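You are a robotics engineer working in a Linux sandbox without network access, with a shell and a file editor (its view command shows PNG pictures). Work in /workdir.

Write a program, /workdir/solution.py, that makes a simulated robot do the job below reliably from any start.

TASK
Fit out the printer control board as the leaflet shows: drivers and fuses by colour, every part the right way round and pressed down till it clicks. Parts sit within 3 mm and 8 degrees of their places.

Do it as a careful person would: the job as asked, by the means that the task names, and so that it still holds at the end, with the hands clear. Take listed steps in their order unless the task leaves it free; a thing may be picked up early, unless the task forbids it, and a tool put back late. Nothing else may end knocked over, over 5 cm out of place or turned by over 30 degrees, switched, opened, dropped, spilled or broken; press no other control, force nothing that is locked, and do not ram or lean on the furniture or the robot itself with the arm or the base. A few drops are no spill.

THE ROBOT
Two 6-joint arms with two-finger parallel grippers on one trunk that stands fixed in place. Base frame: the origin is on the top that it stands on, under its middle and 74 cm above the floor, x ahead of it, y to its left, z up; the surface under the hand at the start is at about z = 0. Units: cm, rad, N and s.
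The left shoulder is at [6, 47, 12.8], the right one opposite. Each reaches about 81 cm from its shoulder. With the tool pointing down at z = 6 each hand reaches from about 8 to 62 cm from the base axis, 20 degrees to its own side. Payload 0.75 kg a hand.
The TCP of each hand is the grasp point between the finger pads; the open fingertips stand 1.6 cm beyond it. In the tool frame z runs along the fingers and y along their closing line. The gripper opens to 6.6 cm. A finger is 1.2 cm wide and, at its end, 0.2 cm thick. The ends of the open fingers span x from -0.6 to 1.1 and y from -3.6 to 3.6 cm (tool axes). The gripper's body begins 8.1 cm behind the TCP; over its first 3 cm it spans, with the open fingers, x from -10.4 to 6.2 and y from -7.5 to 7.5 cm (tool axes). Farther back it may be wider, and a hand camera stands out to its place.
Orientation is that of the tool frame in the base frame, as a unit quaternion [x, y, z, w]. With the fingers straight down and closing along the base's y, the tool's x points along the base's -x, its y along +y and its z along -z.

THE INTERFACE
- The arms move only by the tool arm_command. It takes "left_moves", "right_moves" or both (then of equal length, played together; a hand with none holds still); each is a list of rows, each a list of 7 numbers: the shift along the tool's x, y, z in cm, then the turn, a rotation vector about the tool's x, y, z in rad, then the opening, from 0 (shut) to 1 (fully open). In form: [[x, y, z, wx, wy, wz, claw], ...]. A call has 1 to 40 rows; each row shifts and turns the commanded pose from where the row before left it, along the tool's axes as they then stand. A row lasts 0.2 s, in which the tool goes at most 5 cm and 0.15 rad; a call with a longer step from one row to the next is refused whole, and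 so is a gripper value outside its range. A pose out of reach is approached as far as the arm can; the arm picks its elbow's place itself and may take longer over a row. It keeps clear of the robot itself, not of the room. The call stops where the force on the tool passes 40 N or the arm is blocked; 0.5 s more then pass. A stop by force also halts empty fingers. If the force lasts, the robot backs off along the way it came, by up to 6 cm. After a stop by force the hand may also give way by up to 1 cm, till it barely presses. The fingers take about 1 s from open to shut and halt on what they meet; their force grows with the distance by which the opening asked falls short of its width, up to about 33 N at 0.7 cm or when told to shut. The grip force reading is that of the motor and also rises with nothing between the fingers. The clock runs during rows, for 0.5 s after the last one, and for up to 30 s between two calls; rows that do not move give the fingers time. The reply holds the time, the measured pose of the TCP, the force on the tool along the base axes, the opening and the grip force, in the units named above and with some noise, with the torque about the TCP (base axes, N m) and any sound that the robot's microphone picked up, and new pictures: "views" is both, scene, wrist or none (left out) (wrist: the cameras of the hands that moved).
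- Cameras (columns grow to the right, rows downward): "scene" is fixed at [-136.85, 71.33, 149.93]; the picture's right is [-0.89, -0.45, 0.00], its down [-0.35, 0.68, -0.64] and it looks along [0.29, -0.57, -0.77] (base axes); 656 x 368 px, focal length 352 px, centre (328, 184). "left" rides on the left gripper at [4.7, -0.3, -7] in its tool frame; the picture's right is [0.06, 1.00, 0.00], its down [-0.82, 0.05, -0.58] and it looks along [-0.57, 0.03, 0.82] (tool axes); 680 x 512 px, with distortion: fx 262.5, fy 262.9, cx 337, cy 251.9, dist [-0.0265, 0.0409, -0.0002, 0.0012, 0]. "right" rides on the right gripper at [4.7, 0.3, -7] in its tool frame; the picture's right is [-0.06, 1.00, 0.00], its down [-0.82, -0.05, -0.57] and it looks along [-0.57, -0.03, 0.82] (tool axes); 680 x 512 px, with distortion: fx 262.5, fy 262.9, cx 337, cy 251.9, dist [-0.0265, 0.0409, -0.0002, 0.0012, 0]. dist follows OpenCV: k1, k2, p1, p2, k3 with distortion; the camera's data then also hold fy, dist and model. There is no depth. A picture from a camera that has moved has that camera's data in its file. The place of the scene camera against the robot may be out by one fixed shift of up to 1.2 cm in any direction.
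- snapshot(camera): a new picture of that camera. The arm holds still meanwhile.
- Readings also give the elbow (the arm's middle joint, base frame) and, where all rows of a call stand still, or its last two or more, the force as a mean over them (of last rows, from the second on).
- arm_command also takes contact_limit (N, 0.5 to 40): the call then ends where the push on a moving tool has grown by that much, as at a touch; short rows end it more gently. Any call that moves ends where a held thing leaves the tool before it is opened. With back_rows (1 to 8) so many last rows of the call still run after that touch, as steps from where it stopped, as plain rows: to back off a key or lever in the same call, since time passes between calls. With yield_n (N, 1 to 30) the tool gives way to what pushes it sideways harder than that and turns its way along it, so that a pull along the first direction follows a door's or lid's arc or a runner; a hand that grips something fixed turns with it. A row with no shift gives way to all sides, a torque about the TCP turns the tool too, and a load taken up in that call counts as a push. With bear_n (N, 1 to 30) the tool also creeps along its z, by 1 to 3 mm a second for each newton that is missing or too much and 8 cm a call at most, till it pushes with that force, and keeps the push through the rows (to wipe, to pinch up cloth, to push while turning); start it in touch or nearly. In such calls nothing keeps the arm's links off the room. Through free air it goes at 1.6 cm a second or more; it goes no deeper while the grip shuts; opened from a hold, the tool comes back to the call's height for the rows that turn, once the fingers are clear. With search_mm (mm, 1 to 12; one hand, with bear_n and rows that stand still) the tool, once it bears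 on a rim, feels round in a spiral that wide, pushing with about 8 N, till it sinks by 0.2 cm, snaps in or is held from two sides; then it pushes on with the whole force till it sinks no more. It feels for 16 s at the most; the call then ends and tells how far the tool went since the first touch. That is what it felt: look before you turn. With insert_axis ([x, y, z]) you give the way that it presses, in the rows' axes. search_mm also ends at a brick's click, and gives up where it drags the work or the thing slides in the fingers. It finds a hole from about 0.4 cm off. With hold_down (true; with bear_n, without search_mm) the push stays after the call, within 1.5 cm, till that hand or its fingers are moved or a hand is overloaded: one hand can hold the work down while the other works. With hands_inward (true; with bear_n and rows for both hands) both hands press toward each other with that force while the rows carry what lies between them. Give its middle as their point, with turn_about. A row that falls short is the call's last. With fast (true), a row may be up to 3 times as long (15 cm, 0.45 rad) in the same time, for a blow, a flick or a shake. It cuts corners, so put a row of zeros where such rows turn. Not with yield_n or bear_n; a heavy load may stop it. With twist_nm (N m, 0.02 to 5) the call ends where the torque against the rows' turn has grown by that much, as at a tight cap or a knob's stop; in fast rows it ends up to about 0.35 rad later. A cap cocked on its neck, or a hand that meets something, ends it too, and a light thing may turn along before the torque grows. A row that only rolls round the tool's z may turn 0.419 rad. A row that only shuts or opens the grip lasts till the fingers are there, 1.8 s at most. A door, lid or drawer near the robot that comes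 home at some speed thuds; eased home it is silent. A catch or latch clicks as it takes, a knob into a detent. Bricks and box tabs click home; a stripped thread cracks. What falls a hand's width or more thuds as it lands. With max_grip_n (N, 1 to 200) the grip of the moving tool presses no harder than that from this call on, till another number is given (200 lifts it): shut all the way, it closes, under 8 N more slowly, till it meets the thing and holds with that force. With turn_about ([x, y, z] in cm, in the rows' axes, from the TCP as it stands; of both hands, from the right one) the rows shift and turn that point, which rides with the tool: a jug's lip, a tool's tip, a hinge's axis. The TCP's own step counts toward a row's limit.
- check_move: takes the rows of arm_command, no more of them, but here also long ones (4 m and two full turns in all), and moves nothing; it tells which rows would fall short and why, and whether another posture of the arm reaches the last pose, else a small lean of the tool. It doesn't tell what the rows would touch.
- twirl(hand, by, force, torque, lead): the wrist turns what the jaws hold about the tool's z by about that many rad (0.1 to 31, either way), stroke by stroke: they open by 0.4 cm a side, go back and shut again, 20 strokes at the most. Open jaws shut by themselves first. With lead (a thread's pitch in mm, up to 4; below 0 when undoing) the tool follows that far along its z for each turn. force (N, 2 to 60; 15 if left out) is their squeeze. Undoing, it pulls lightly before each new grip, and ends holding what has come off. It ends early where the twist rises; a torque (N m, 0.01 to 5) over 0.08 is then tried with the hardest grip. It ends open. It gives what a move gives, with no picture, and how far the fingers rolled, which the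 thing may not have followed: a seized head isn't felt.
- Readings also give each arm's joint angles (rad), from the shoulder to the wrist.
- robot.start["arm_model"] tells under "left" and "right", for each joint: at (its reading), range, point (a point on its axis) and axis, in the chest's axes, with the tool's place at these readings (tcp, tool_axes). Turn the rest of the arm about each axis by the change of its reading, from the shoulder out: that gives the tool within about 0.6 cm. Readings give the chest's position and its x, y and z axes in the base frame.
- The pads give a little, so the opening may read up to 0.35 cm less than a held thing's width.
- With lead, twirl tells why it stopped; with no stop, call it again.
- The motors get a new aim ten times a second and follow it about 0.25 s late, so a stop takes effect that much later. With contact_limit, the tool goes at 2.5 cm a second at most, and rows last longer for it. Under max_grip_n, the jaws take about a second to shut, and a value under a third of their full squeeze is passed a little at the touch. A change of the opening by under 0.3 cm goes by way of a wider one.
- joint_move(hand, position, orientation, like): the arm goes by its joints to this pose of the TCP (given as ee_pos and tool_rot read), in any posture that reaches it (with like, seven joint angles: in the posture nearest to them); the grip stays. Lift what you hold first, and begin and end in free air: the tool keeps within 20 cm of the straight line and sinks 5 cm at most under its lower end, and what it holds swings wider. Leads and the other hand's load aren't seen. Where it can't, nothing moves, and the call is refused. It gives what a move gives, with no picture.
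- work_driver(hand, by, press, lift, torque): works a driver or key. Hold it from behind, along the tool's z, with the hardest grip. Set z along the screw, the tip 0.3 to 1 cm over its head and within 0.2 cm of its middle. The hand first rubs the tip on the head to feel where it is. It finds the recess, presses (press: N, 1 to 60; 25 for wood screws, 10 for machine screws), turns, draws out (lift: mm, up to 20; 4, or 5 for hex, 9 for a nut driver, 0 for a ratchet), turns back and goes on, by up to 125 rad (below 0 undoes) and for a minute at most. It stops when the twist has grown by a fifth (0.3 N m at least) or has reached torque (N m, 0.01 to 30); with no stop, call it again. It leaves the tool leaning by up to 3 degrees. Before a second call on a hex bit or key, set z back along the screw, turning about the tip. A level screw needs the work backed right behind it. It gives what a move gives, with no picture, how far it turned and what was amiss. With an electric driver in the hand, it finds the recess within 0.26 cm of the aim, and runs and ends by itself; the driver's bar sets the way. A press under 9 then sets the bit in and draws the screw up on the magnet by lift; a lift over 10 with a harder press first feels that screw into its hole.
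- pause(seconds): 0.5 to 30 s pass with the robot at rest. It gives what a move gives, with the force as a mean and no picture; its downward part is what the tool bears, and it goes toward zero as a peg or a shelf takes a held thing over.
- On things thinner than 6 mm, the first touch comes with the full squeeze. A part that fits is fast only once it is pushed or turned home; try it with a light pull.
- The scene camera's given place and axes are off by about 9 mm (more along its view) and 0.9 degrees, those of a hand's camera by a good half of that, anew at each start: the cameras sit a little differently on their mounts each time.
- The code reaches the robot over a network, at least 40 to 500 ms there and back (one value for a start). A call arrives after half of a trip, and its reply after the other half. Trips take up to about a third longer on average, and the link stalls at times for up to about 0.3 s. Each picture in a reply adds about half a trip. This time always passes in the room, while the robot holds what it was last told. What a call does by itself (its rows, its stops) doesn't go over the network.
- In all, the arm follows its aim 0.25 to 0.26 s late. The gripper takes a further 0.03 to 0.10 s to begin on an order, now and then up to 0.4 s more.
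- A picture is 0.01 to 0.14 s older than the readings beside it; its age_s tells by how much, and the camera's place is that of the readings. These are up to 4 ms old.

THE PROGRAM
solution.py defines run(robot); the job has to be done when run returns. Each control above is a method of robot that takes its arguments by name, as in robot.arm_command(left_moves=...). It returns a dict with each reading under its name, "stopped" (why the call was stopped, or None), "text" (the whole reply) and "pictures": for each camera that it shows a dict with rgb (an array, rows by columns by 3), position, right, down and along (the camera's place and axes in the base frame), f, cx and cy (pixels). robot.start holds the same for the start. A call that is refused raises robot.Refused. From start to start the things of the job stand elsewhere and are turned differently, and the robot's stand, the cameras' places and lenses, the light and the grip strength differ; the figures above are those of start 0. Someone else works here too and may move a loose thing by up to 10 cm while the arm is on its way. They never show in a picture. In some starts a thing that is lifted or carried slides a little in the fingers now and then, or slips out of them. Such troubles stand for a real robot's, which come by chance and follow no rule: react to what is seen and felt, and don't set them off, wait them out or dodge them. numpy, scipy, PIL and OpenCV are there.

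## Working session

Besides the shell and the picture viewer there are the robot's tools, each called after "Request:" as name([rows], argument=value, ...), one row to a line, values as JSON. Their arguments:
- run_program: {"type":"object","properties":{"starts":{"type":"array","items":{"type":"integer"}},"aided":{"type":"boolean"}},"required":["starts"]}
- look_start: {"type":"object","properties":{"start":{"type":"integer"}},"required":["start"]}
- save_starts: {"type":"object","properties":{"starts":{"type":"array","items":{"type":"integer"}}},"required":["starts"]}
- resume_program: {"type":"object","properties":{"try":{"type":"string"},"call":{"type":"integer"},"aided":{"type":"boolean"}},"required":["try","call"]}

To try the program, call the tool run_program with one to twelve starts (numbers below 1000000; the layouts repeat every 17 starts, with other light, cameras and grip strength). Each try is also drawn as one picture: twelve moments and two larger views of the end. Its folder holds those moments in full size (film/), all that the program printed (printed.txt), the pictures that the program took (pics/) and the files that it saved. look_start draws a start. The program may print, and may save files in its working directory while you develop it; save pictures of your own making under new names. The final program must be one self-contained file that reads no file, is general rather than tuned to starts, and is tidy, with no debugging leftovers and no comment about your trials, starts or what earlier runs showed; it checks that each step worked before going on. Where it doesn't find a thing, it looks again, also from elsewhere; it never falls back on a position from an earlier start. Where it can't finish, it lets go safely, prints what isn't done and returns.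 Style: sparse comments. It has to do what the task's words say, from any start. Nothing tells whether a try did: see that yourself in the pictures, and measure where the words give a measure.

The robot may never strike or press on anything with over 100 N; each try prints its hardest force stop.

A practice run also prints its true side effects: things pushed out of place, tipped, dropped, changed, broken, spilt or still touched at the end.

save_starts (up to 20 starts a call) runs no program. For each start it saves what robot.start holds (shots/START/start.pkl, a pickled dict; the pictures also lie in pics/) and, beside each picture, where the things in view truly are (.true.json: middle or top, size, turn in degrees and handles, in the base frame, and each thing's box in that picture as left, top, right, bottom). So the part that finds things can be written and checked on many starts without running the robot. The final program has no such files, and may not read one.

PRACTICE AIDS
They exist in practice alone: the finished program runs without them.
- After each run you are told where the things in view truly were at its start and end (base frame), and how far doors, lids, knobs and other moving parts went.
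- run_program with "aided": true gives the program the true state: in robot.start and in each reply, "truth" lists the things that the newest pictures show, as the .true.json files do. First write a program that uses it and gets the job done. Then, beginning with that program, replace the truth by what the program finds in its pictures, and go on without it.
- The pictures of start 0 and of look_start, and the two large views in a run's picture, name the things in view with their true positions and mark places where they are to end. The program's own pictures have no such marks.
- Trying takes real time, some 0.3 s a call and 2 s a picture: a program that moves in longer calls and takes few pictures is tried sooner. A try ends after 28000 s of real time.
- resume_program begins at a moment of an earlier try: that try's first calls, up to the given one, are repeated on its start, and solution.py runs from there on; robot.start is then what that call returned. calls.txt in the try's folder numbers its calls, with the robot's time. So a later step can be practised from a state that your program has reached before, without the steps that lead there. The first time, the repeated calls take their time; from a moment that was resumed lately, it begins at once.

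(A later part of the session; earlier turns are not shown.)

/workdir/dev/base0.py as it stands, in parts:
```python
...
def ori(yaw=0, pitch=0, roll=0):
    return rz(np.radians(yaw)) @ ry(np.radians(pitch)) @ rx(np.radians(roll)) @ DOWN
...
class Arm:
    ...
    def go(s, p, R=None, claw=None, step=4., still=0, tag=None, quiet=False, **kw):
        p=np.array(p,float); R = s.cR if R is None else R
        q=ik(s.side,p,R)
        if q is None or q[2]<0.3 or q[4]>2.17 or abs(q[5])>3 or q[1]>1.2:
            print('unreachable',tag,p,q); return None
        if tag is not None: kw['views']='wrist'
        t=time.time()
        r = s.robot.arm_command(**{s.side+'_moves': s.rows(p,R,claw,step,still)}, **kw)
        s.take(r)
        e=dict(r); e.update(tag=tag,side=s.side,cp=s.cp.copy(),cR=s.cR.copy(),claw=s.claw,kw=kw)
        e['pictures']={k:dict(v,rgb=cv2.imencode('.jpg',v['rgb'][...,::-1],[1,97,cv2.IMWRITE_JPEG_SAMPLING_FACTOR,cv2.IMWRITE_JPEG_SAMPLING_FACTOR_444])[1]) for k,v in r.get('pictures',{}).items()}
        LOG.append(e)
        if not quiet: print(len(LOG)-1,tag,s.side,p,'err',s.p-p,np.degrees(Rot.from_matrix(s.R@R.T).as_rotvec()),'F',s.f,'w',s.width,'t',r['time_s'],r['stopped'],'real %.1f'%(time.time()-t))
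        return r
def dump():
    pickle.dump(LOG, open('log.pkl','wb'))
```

View /workdir/tmp/a.png

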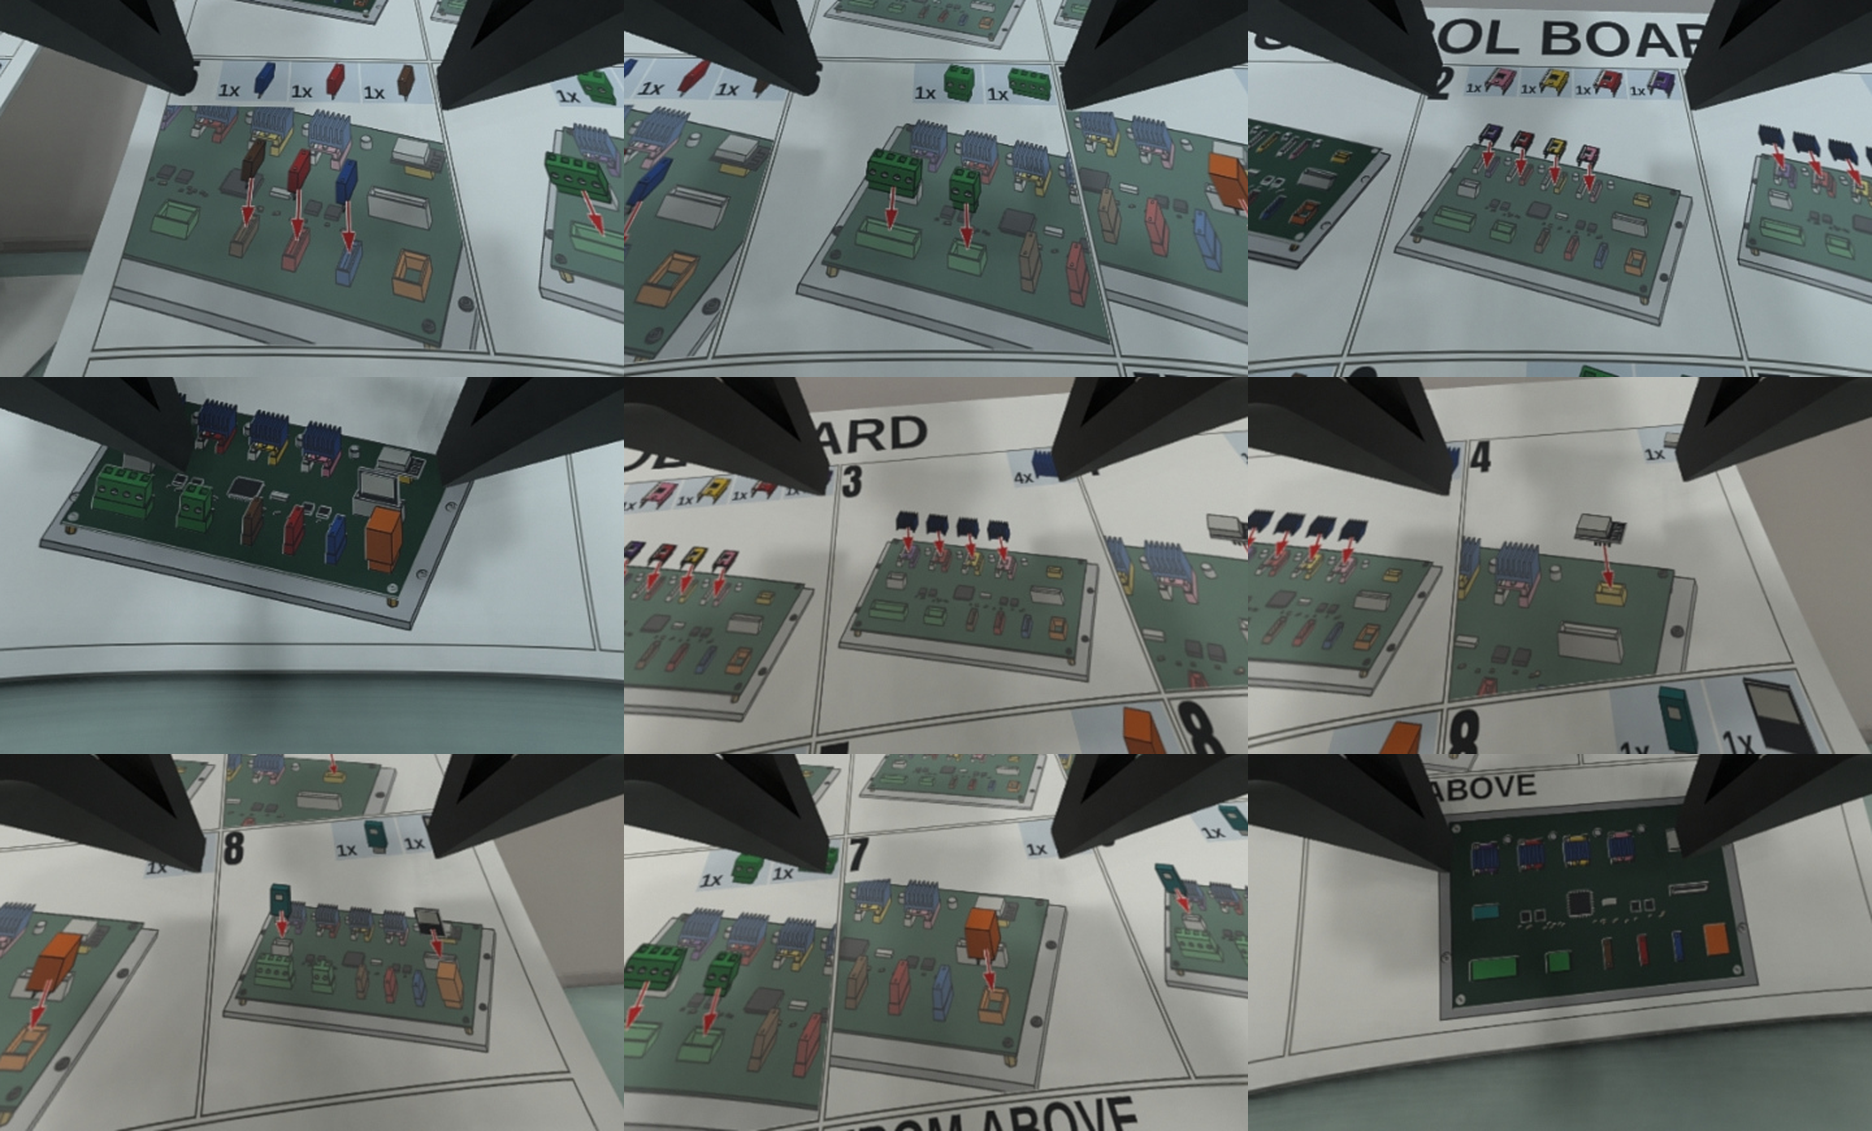

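View /workdir/tmp/b.png

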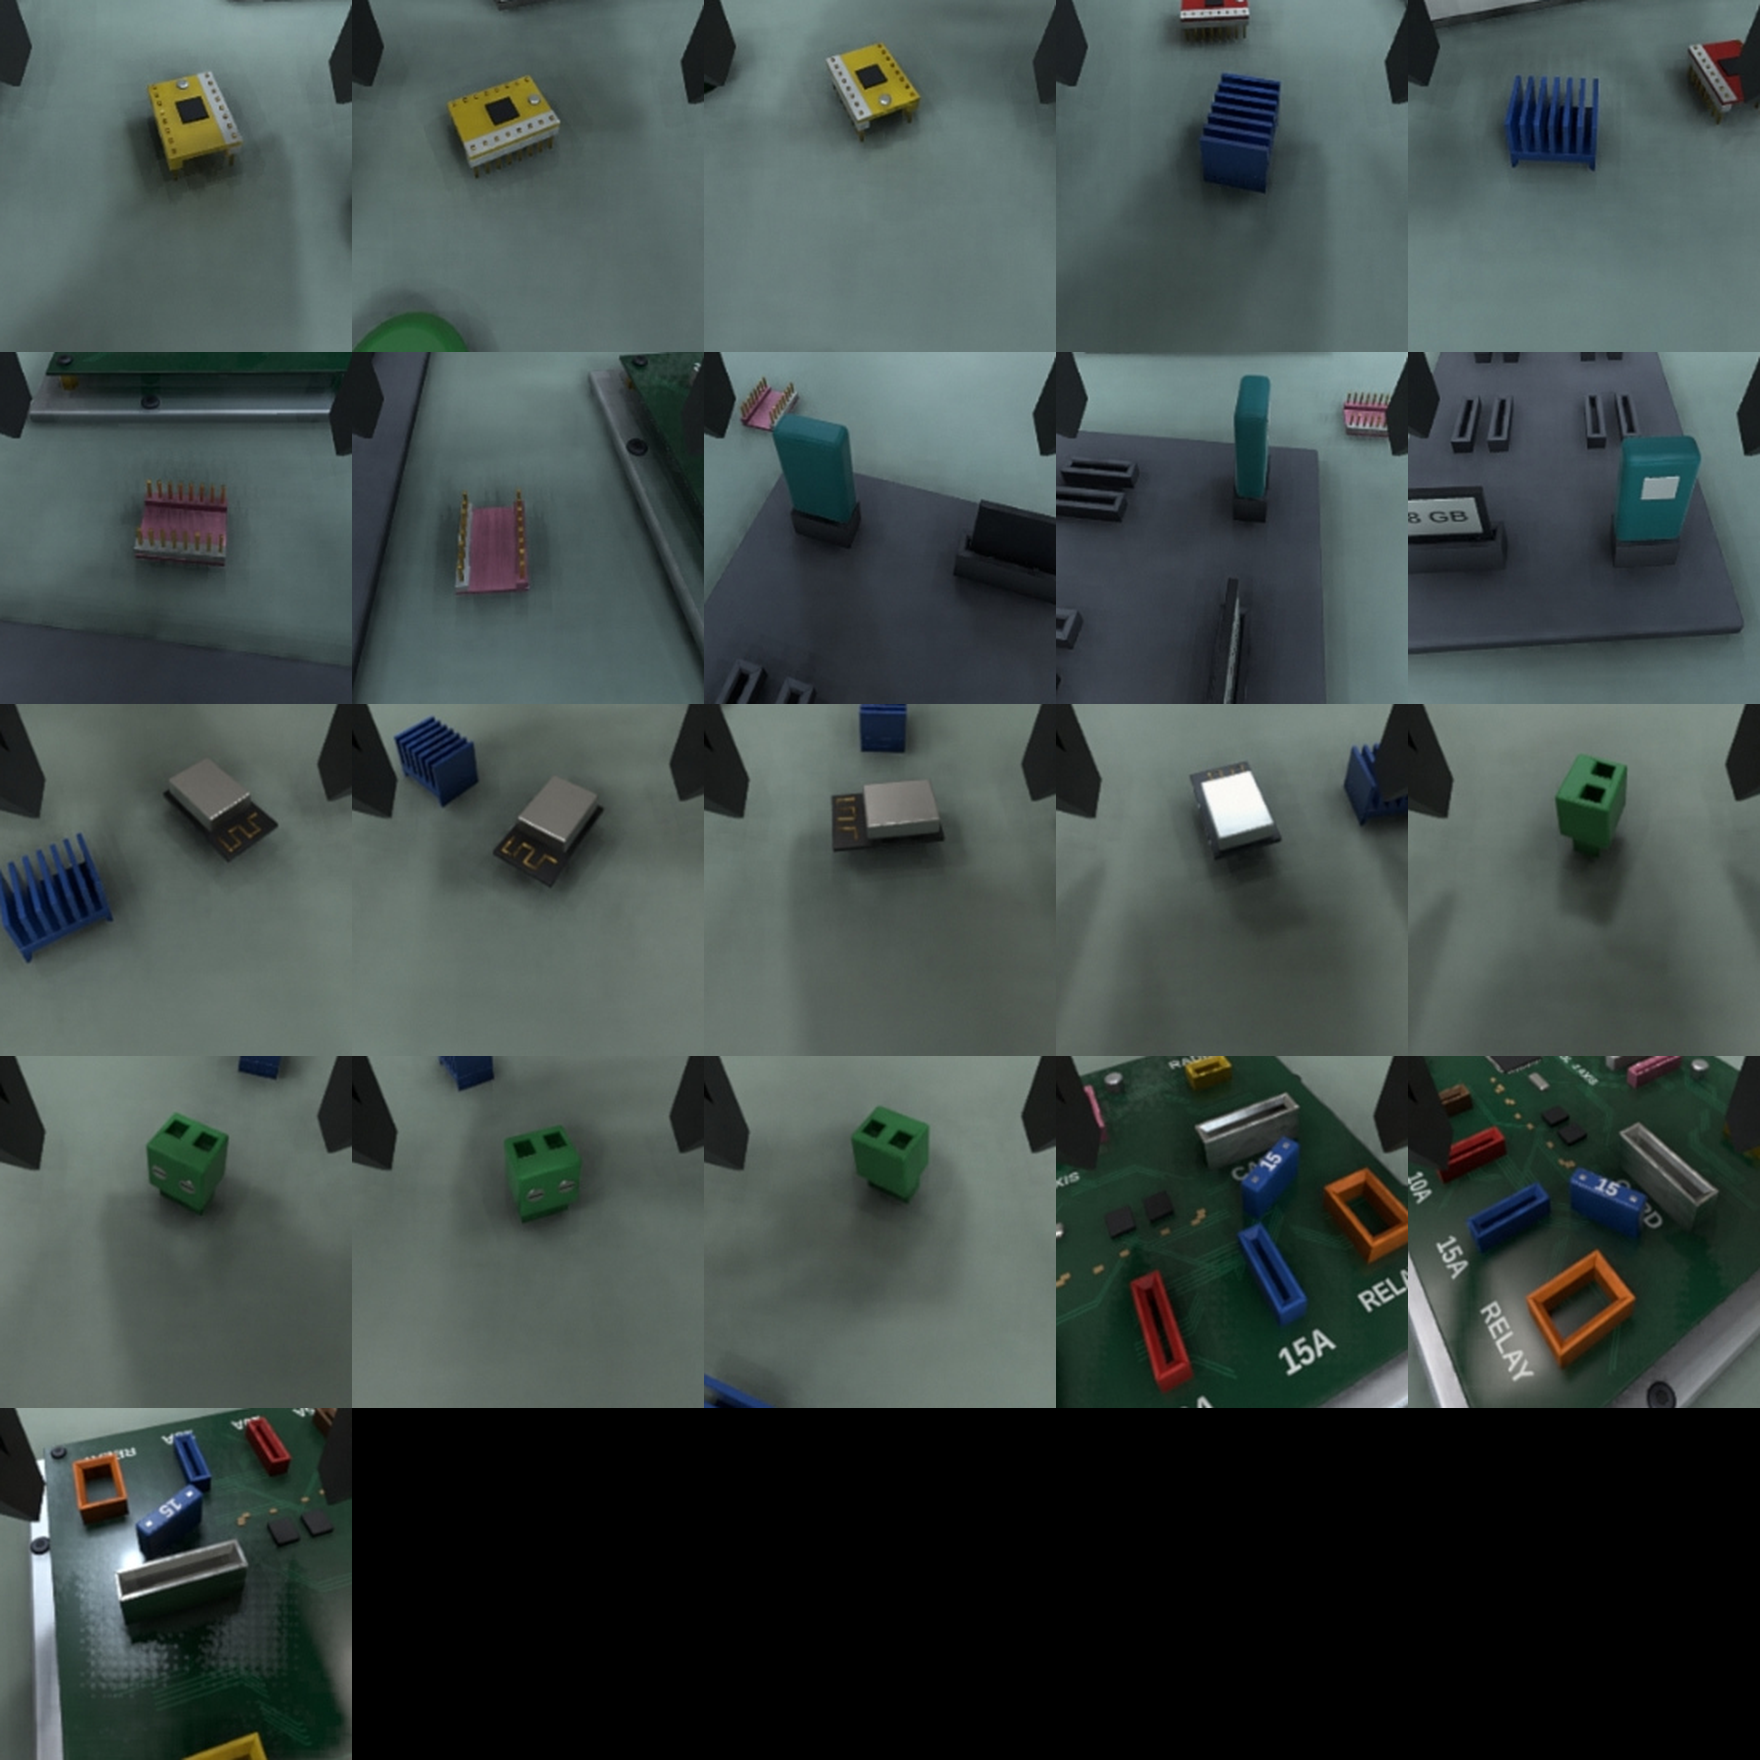

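```bash
cd /workdir && cat dev/base0.py > solution.py; cat >> solution.py <<'EOF'
def run(robot):
    t0=time.time()
    L,R = Arm(robot,'left'),Arm(robot,'right')
    R.go([28,-35,22],ori(0,0),quiet=True)
    for x,y in [(42,20),(30,20),(18,20),(20,4),(30,2),(42,3)]:
        L.go([x,y,18],ori(0,3),tag='survey')
    for x,y,z,yaw,pit in [(30,-2,8,0,0),(24,-2,6,-30,-5),(28,-2,6,-90,-5),(28,-3,5,-170,0)]:
        L.go([x,y,z],ori(yaw,pit),tag='board')
    L.go([30,30,22],ori(-60,0),quiet=True)
    for x,y in [(42,-34),(30,-34),(18,-32),(20,-14),(30,-14),(42,-14)]:
        R.go([x,y,18],ori(0,3),tag='survey')
    for x,y,z,yaw,pit in [(30,-6,8,0,0),(24,-8,6,30,-5),(28,-8,6,90,-5),(28,-6,5,170,0),(26,-6,5,70,-40),(26,-10,6,70,20)]:
        R.go([x,y,z],ori(yaw,pit),tag='board')
    dump()
    print('\n'*1+' '*3000+'real',t0,time.time()-t0)
EOF
sed -i 's/if not quiet: print(len/if False: print(len/' solution.py; sed -i "s/print('\\\\n'\*1+' '\*3000+'real'/print('real'/" solution.py; tail -2 solution.py
```

```text
    dump()
    print('real',t0,time.time()-t0)
```

Request:
run_program(starts=[0,1,2,3,4,5], aided=true)

```text
start 0: the program ran to its end; ended at 42 s after 23 calls; force stops 0; side effects: none; picture: runs/005_start0/film.png
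truly, at the start (base frame, cm): purple motor driver middle [31.4, 22.4, 0.6], turned 54.0 degrees; red motor driver middle [42.1, -1.6, 0.6], turned -96.0 degrees; yellow motor driver middle [42.4, 23.0, 0.6], turned 6.0 degrees; pink motor driver middle [30.6, 6.0, 0.6], turned -95.0 degrees; blue fuse middle [27.0, -15.3, 1.7], turned -154.0 degrees; narrow terminal plug middle [40.2, -37.9, 1.2], turned -37.0 degrees; radio module middle [32.3, -34.1, 0.8], turned -179.0 degrees; memory card middle [26.6, 16.8, 2.2], turned -96.0 degrees; memory stick middle [26.0, 11.4, 2.9], turned -96.0 degrees; heat sink middle [42.0, 3.3, 0.8], turned 69.0 degrees; heat sink middle [32.6, -29.9, 0.8], turned 82.0 degrees; heat sink middle [43.7, -32.3, 0.8], turned 65.0 degrees; driver holder middle [31.9, 13.6, 0.9], turned -96.0 degrees; fuse holder middle [19.2, -26.3, 0.7], turned -97.0 degrees; retaining cap middle [38.2, 25.5, 0.8], turned -90.0 degrees; drive yoke middle [24.7, 24.8, 1.2], turned -90.0 degrees
truly, at the end (base frame, cm): red motor driver middle [42.1, -1.6, 0.6], turned -96.0 degrees; pink motor driver middle [30.6, 6.0, 0.6], turned -95.0 degrees; red fuse middle [12.4, -20.6, 0.9], turned -24.0 degrees; blue fuse middle [27.0, -15.3, 1.7], turned -154.0 degrees; wide terminal plug middle [18.4, -6.6, 1.2], turned -120.0 degrees; relay middle [13.2, -11.4, 1.5], turned -131.0 degrees; memory stick middle [26.0, 11.4, 2.9], turned -96.0 degrees; heat sink middle [42.0, 3.3, 0.8], turned 69.0 degrees; heat sink middle [8.5, 5.9, 0.8], turned -97.0 degrees; fuse holder middle [19.2, -26.3, 0.7], turned -97.0 degrees; idler gear middle [31.4, 27.5, 0.8], turned -90.0 degrees; large gear middle [24.2, 33.0, 0.8], turned -90.0 degrees; spur gear middle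 [38.7, 32.5, 0.6], turned -90.0 degrees; driver holder middle [31.9, 13.6, 0.9], turned -96.0 degrees; bearing bridge middle [36.0, 50.3, 1.6], turned -90.0 degrees; leaflet middle [56.8, 0.8, 13.3], turned -90.0 degrees
unreachable survey [42.  3. 18.] None
real 1797943906.2792492 36.380850076675415

start 1: the program ran to its end; ended at 43 s after 23 calls; force stops 0; side effects: none; picture: runs/005_start1/film.png
truly, at the start (base frame, cm): purple motor driver middle [30.5, 22.0, 1.2], turned -93.0 degrees; red motor driver middle [39.2, 16.2, 0.8], turned 68.0 degrees; yellow motor driver middle [38.0, 24.1, 1.2], turned 48.0 degrees; red fuse middle [22.4, -36.9, 0.3], turned -45.0 degrees; wide terminal plug middle [41.8, -19.2, 1.2], turned -138.0 degrees; narrow terminal plug middle [32.9, -31.0, 0.7], turned -144.0 degrees; relay middle [33.3, -10.2, 0.8], turned 42.0 degrees; radio module middle [29.5, -34.3, 0.8], turned -141.0 degrees; memory stick middle [25.0, 17.1, 2.9], turned -93.0 degrees; heat sink middle [39.1, 4.2, 0.8], turned -123.0 degrees; driver holder middle [30.8, 19.6, 0.9], turned -93.0 degrees; retaining cap middle [33.2, 30.5, 0.8], turned -90.0 degrees; leaflet middle [55.6, 3.4, 13.3], turned -92.0 degrees; idler gear middle [26.4, 32.5, 0.8], turned -90.0 degrees; spur gear middle [33.7, 37.5, 0.6], turned -90.0 degrees; fuse holder middle [26.8, -22.9, 0.7], turned -83.0 degrees
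truly, at the end (base frame, cm): pink motor driver middle [21.4, 7.1, 1.3], turned 77.0 degrees; brown fuse middle [3.2, -19.5, 0.3], turned -133.0 degrees; wide terminal plug middle [41.8, -19.2, 1.2], turned -138.0 degrees; relay middle [33.3, -10.2, 0.8], turned 42.0 degrees; heat sink middle [13.5, -6.3, 0.8], turned -103.0 degrees; heat sink middle [39.1, 4.2, 0.8], turned -123.0 degrees; heat sink middle [12.0, -16.0, 0.8], turned 161.0 degrees; fuse holder middle [26.8, -22.9, 0.7], turned -83.0 degrees; idler gear middle [26.4, 32.5, 0.8], turned -90.0 degrees; spur gear middle [33.7, 37.5, 0.6], turned -90.0 degrees; driver holder middle [30.8, 19.6, 0.9], turned -93.0 degrees; large gear middle [19.2, 38.0, 0.8], turned -90.0 degrees; leaflet middle [55.6, 3.4, 13.3], turned -92.0 degrees; bearing bridge middle [31.0, 55.3, 1.6], turned -90.0 degrees; leaflet middle [55.6, 56.0, 13.3], turned -90.0 degrees; shaft holder middle [38.2, 63.5, 0.9], turned -90.0 degrees
unreachable survey [42.  3. 18.] None
real 1797943889.3804107 38.29932641983032

start 2: the program ran to its end; ended at 41 s after 23 calls; force stops 0; side effects: none; picture: runs/005_start2/film.png
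truly, at the start (base frame, cm): purple motor driver middle [24.4, 25.9, 0.6], turned 135.0 degrees; red motor driver middle [38.0, 2.2, 0.6], turned 167.0 degrees; yellow motor driver middle [38.5, 17.6, 0.6], turned 25.0 degrees; pink motor driver middle [26.3, 13.6, 1.2], turned -90.0 degrees; brown fuse middle [25.2, -17.1, 0.9], turned -69.0 degrees; blue fuse middle [25.3, -0.7, 1.7], turned 62.0 degrees; wide terminal plug middle [39.3, -2.1, 1.2], turned -51.0 degrees; relay middle [36.3, -7.2, 1.5], turned 19.0 degrees; radio module middle [26.0, -35.9, 0.8], turned 77.0 degrees; heat sink middle [41.1, 11.2, 0.8], turned 42.0 degrees; heat sink middle [30.7, -32.3, 0.8], turned -65.0 degrees; heat sink middle [33.8, 3.7, 0.8], turned -112.0 degrees; driver holder middle [26.7, 16.0, 0.9], turned -90.0 degrees; leaflet middle [53.9, -13.8, 13.3], turned -88.0 degrees; fuse holder middle [29.2, -22.3, 0.7], turned -91.0 degrees; retaining cap middle [33.2, 30.5, 0.8], turned -90.0 degrees
truly, at the end (base frame, cm): red motor driver middle [38.0, 2.2, 0.6], turned 167.0 degrees; pink motor driver middle [26.3, 13.6, 1.2], turned -90.0 degrees; brown fuse middle [25.2, -17.1, 0.9], turned -69.0 degrees; red fuse middle [3.4, -16.3, 0.3], turned 6.0 degrees; blue fuse middle [25.3, -0.7, 1.7], turned 62.0 degrees; wide terminal plug middle [39.3, -2.1, 1.2], turned -51.0 degrees; narrow terminal plug middle [8.2, -6.5, 1.2], turned 178.0 degrees; relay middle [36.3, -7.2, 1.5], turned 19.0 degrees; memory stick middle [21.1, 13.2, 2.9], turned -90.0 degrees; heat sink middle [41.1, 11.2, 0.8], turned 42.0 degrees; heat sink middle [30.7, -32.3, 0.8], turned -65.0 degrees; heat sink middle [33.8, 3.7, 0.8], turned -112.0 degrees; fuse holder middle [29.2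, -22.3, 0.7], turned -91.0 degrees; idler gear middle [26.4, 32.5, 0.8], turned -90.0 degrees; spur gear middle [33.7, 37.5, 0.6], turned -90.0 degrees; large gear middle [19.2, 38.0, 0.8], turned -90.0 degrees
unreachable survey [42.  3. 18.] None
real 1797943887.3894331 37.146546602249146

start 3: the program ran to its end; ended at 41 s after 23 calls; force stops 0; side effects: none; picture: runs/005_start3/film.png
truly, at the start (base frame, cm): purple motor driver middle [25.8, 19.8, 0.6], turned -11.0 degrees; red motor driver middle [28.9, 10.5, 1.2], turned -109.0 degrees; yellow motor driver middle [33.4, 16.6, 1.0], turned 29.0 degrees; pink motor driver middle [24.8, 4.9, 0.6], turned 103.0 degrees; wide terminal plug middle [31.5, -5.2, 1.4], turned 164.0 degrees; relay middle [35.3, -37.5, 1.5], turned 151.0 degrees; radio module middle [43.2, -20.2, 0.8], turned -126.0 degrees; heat sink middle [42.1, 14.6, 0.8], turned -5.0 degrees; heat sink middle [36.2, -8.9, 0.8], turned -165.0 degrees; heat sink middle [35.2, -0.3, 0.8], turned -120.0 degrees; heat sink middle [44.5, -30.9, 0.8], turned -77.0 degrees; fuse holder middle [26.7, -28.3, 0.7], turned -90.0 degrees; driver holder middle [26.7, 11.0, 0.9], turned -90.0 degrees; leaflet middle [57.7, -12.2, 13.3], turned -90.0 degrees; retaining cap middle [33.2, 25.5, 0.8], turned -90.0 degrees; idler gear middle [26.4, 27.5, 0.8], turned -90.0 degrees
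truly, at the end (base frame, cm): red motor driver middle [28.9, 10.5, 1.2], turned -109.0 degrees; pink motor driver middle [24.8, 4.9, 0.6], turned 103.0 degrees; blue fuse middle [12.5, -17.3, 0.3], turned -6.0 degrees; wide terminal plug middle [31.5, -5.3, 1.4], turned 165.0 degrees; narrow terminal plug middle [13.4, -3.9, 0.8], turned 14.0 degrees; memory card middle [21.1, 13.6, 2.2], turned -90.0 degrees; memory stick middle [21.1, 8.2, 2.9], turned -90.0 degrees; heat sink middle [36.2, -8.9, 0.8], turned -165.0 degrees; heat sink middle [35.2, -0.3, 0.8], turned -120.0 degrees; fuse holder middle [26.7, -28.3, 0.7], turned -90.0 degrees; idler gear middle [26.4, 27.5, 0.8], turned -90.0 degrees; driver holder middle [26.7, 11.0, 0.9], turned -90.0 degrees; spur gear middle [33.7, 32.5, 0.6], turned -90.0 degrees; large gear middle [19.2, 33.0, 0.8], turned -90.0 degrees; bearing bridge middle [31.0, 50.3, 1.6], turned -90.0 degrees; leaflet middle [57.7, -12.2, 13.3], turned -90.0 degrees
unreachable survey [42.  3. 18.] None
real 1797943906.6938894 37.10990810394287

start 4: the program ran to its end; ended at 46 s after 23 calls; force stops 0; side effects: none; picture: runs/005_start4/film.png
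truly, at the start (base frame, cm): purple motor driver middle [25.9, 24.8, 0.6], turned -91.0 degrees; red motor driver middle [41.1, 0.1, 0.6], turned 87.0 degrees; yellow motor driver middle [36.2, 25.2, 0.6], turned 41.0 degrees; pink motor driver middle [31.3, 13.6, 1.2], turned -90.0 degrees; wide terminal plug middle [41.5, -11.2, 1.2], turned 60.0 degrees; narrow terminal plug middle [36.1, -35.0, 1.2], turned 5.0 degrees; relay middle [18.1, 5.3, 1.5], turned -45.0 degrees; radio module middle [27.6, -17.1, 0.8], turned -87.0 degrees; memory card middle [26.1, 18.6, 2.2], turned -90.0 degrees; memory stick middle [26.1, 13.2, 2.9], turned -90.0 degrees; heat sink middle [43.1, 22.0, 0.8], turned -41.0 degrees; heat sink middle [44.3, 13.1, 0.8], turned 82.0 degrees; fuse holder middle [31.7, -23.3, 0.7], turned -90.0 degrees; leaflet middle [57.2, -14.1, 13.3], turned -99.0 degrees; driver holder middle [31.7, 16.0, 0.9], turned -90.0 degrees; drive yoke middle [24.7, 29.8, 1.2], turned -90.0 degrees
truly, at the end (base frame, cm): red motor driver middle [41.1, 0.1, 0.6], turned 87.0 degrees; brown fuse middle [17.3, -23.6, 0.3], turned 115.0 degrees; red fuse middle [12.2, -17.2, 0.3], turned -51.0 degrees; blue fuse middle [9.4, -11.8, 0.3], turned 28.0 degrees; relay middle [18.1, 5.3, 1.5], turned -45.0 degrees; radio module middle [27.6, -17.1, 0.8], turned -87.0 degrees; memory stick middle [26.1, 13.2, 2.9], turned -90.0 degrees; heat sink middle [16.7, -8.1, 0.8], turned 68.0 degrees; heat sink middle [11.5, -21.7, 0.8], turned -31.0 degrees; fuse holder middle [31.7, -23.3, 0.7], turned -90.0 degrees; large gear middle [24.2, 38.0, 0.8], turned -90.0 degrees; driver holder middle [31.7, 16.0, 0.9], turned -90.0 degrees; leaflet middle [57.2, -14.1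, 13.3], turned -99.0 degrees; bearing bridge middle [36.0, 55.3, 1.6], turned -90.0 degrees; leaflet middle [60.5, 56.0, 13.3], turned -90.0 degrees; shaft holder middle [43.2, 63.5, 0.9], turned -90.0 degrees
unreachable survey [42.  3. 18.] None
real 1797943888.1243145 38.94800806045532

start 5: the program ran to its end; ended at 41 s after 23 calls; force stops 0; side effects: none; picture: runs/005_start5/film.png
truly, at the start (base frame, cm): purple motor driver middle [26.0, 18.3, 1.2], turned -49.0 degrees; yellow motor driver middle [43.7, 16.7, 0.6], turned -1.0 degrees; pink motor driver middle [30.3, 9.8, 0.6], turned 19.0 degrees; blue fuse middle [26.7, -9.6, 1.7], turned 115.0 degrees; wide terminal plug middle [45.9, -22.6, 1.2], turned -45.0 degrees; narrow terminal plug middle [26.7, -38.3, 1.2], turned -48.0 degrees; relay middle [22.7, -6.1, 2.1], turned 167.0 degrees; radio module middle [28.7, 0.6, 1.5], turned -30.0 degrees; memory card middle [19.3, 20.0, 2.2], turned -86.0 degrees; heat sink middle [45.6, -7.4, 0.8], turned -71.0 degrees; heat sink middle [42.0, 2.2, 0.8], turned -11.0 degrees; heat sink middle [38.6, -6.4, 0.8], turned -19.0 degrees; driver holder middle [25.1, 17.8, 0.9], turned -86.0 degrees; fuse holder middle [31.7, -23.3, 0.7], turned -90.0 degrees; drive yoke middle [24.7, 29.8, 1.2], turned -90.0 degrees; retaining cap middle [38.2, 30.5, 0.8], turned -90.0 degrees
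truly, at the end (base frame, cm): purple motor driver middle [26.0, 18.3, 1.2], turned -49.0 degrees; pink motor driver middle [30.3, 9.8, 0.6], turned 19.0 degrees; brown fuse middle [18.0, -5.0, 0.3], turned 66.0 degrees; red fuse middle [12.3, -18.1, 0.3], turned -125.0 degrees; blue fuse middle [26.7, -9.6, 1.7], turned 115.0 degrees; wide terminal plug middle [45.9, -22.6, 1.2], turned -45.0 degrees; relay middle [22.7, -6.1, 2.1], turned 167.0 degrees; radio module middle [28.7, 0.6, 1.5], turned -30.0 degrees; memory stick middle [19.7, 14.6, 2.9], turned -86.0 degrees; heat sink middle [45.6, -7.4, 0.8], turned -71.0 degrees; heat sink middle [42.0, 2.2, 0.8], turned -11.0 degrees; heat sink middle [38.6, -6.4, 0.8], turned -19.0 degrees; heat sink middle [17.3, -10.7, 0.8], turned 116.0 degrees; fuse holder middle [31.7, -23.3, 0.7], turned -90.0 degrees; idler gear middle [31.4, 32.5, 0.8], turned -90.0 degrees; large gear middle [24.2, 38.0, 0.8], turned -90.0 degrees
unreachable survey [42.  3. 18.] None
real 1797943889.7184613 37.313642263412476
```

```bash
cd /workdir && cat dev/base0.py > solution.py; cat >> solution.py <<'EOF'
def run(robot):
    L,R = Arm(robot,'left'),Arm(robot,'right')
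    R.go([28,-35,22],ori(45,0),quiet=True)
    for x,y in [(37,28),(37,17),(37,6),(17,6),(17,17),(17,26)]:
        L.go([x,y,17],ori(-90,0),tag='survey')
    for x,y,z,yaw,pit in [(26,4,14,-60,0),(30,-2,8,0,0),(28,-2,6,-90,-5),(28,-3,5,-170,0)]:
        L.go([x,y,z],ori(yaw,pit),tag='board')
    L.go([30,30,22],ori(-60,0),quiet=True)
    for x,y in [(37,-42),(37,-31),(37,-20),(37,-9),(16,-9),(14,-20),(16,-29),(24,-41)]:
        R.go([x,y,17],ori(90,0),tag='survey')
    for x,y,z,yaw,pit in [(26,-10,14,60,0),(30,-6,8,0,0),(28,-8,6,90,-5),(28,-6,5,170,0),(26,-6,5,70,-40),(26,-10,6,70,20)]:
        R.go([x,y,z],ori(yaw,pit),tag='board')
    dump()
EOF
sed -i 's/if not quiet: print(len/if np.linalg.norm(s.p-p)>1.5: print(len/' solution.py
```

```text
(no output)
```

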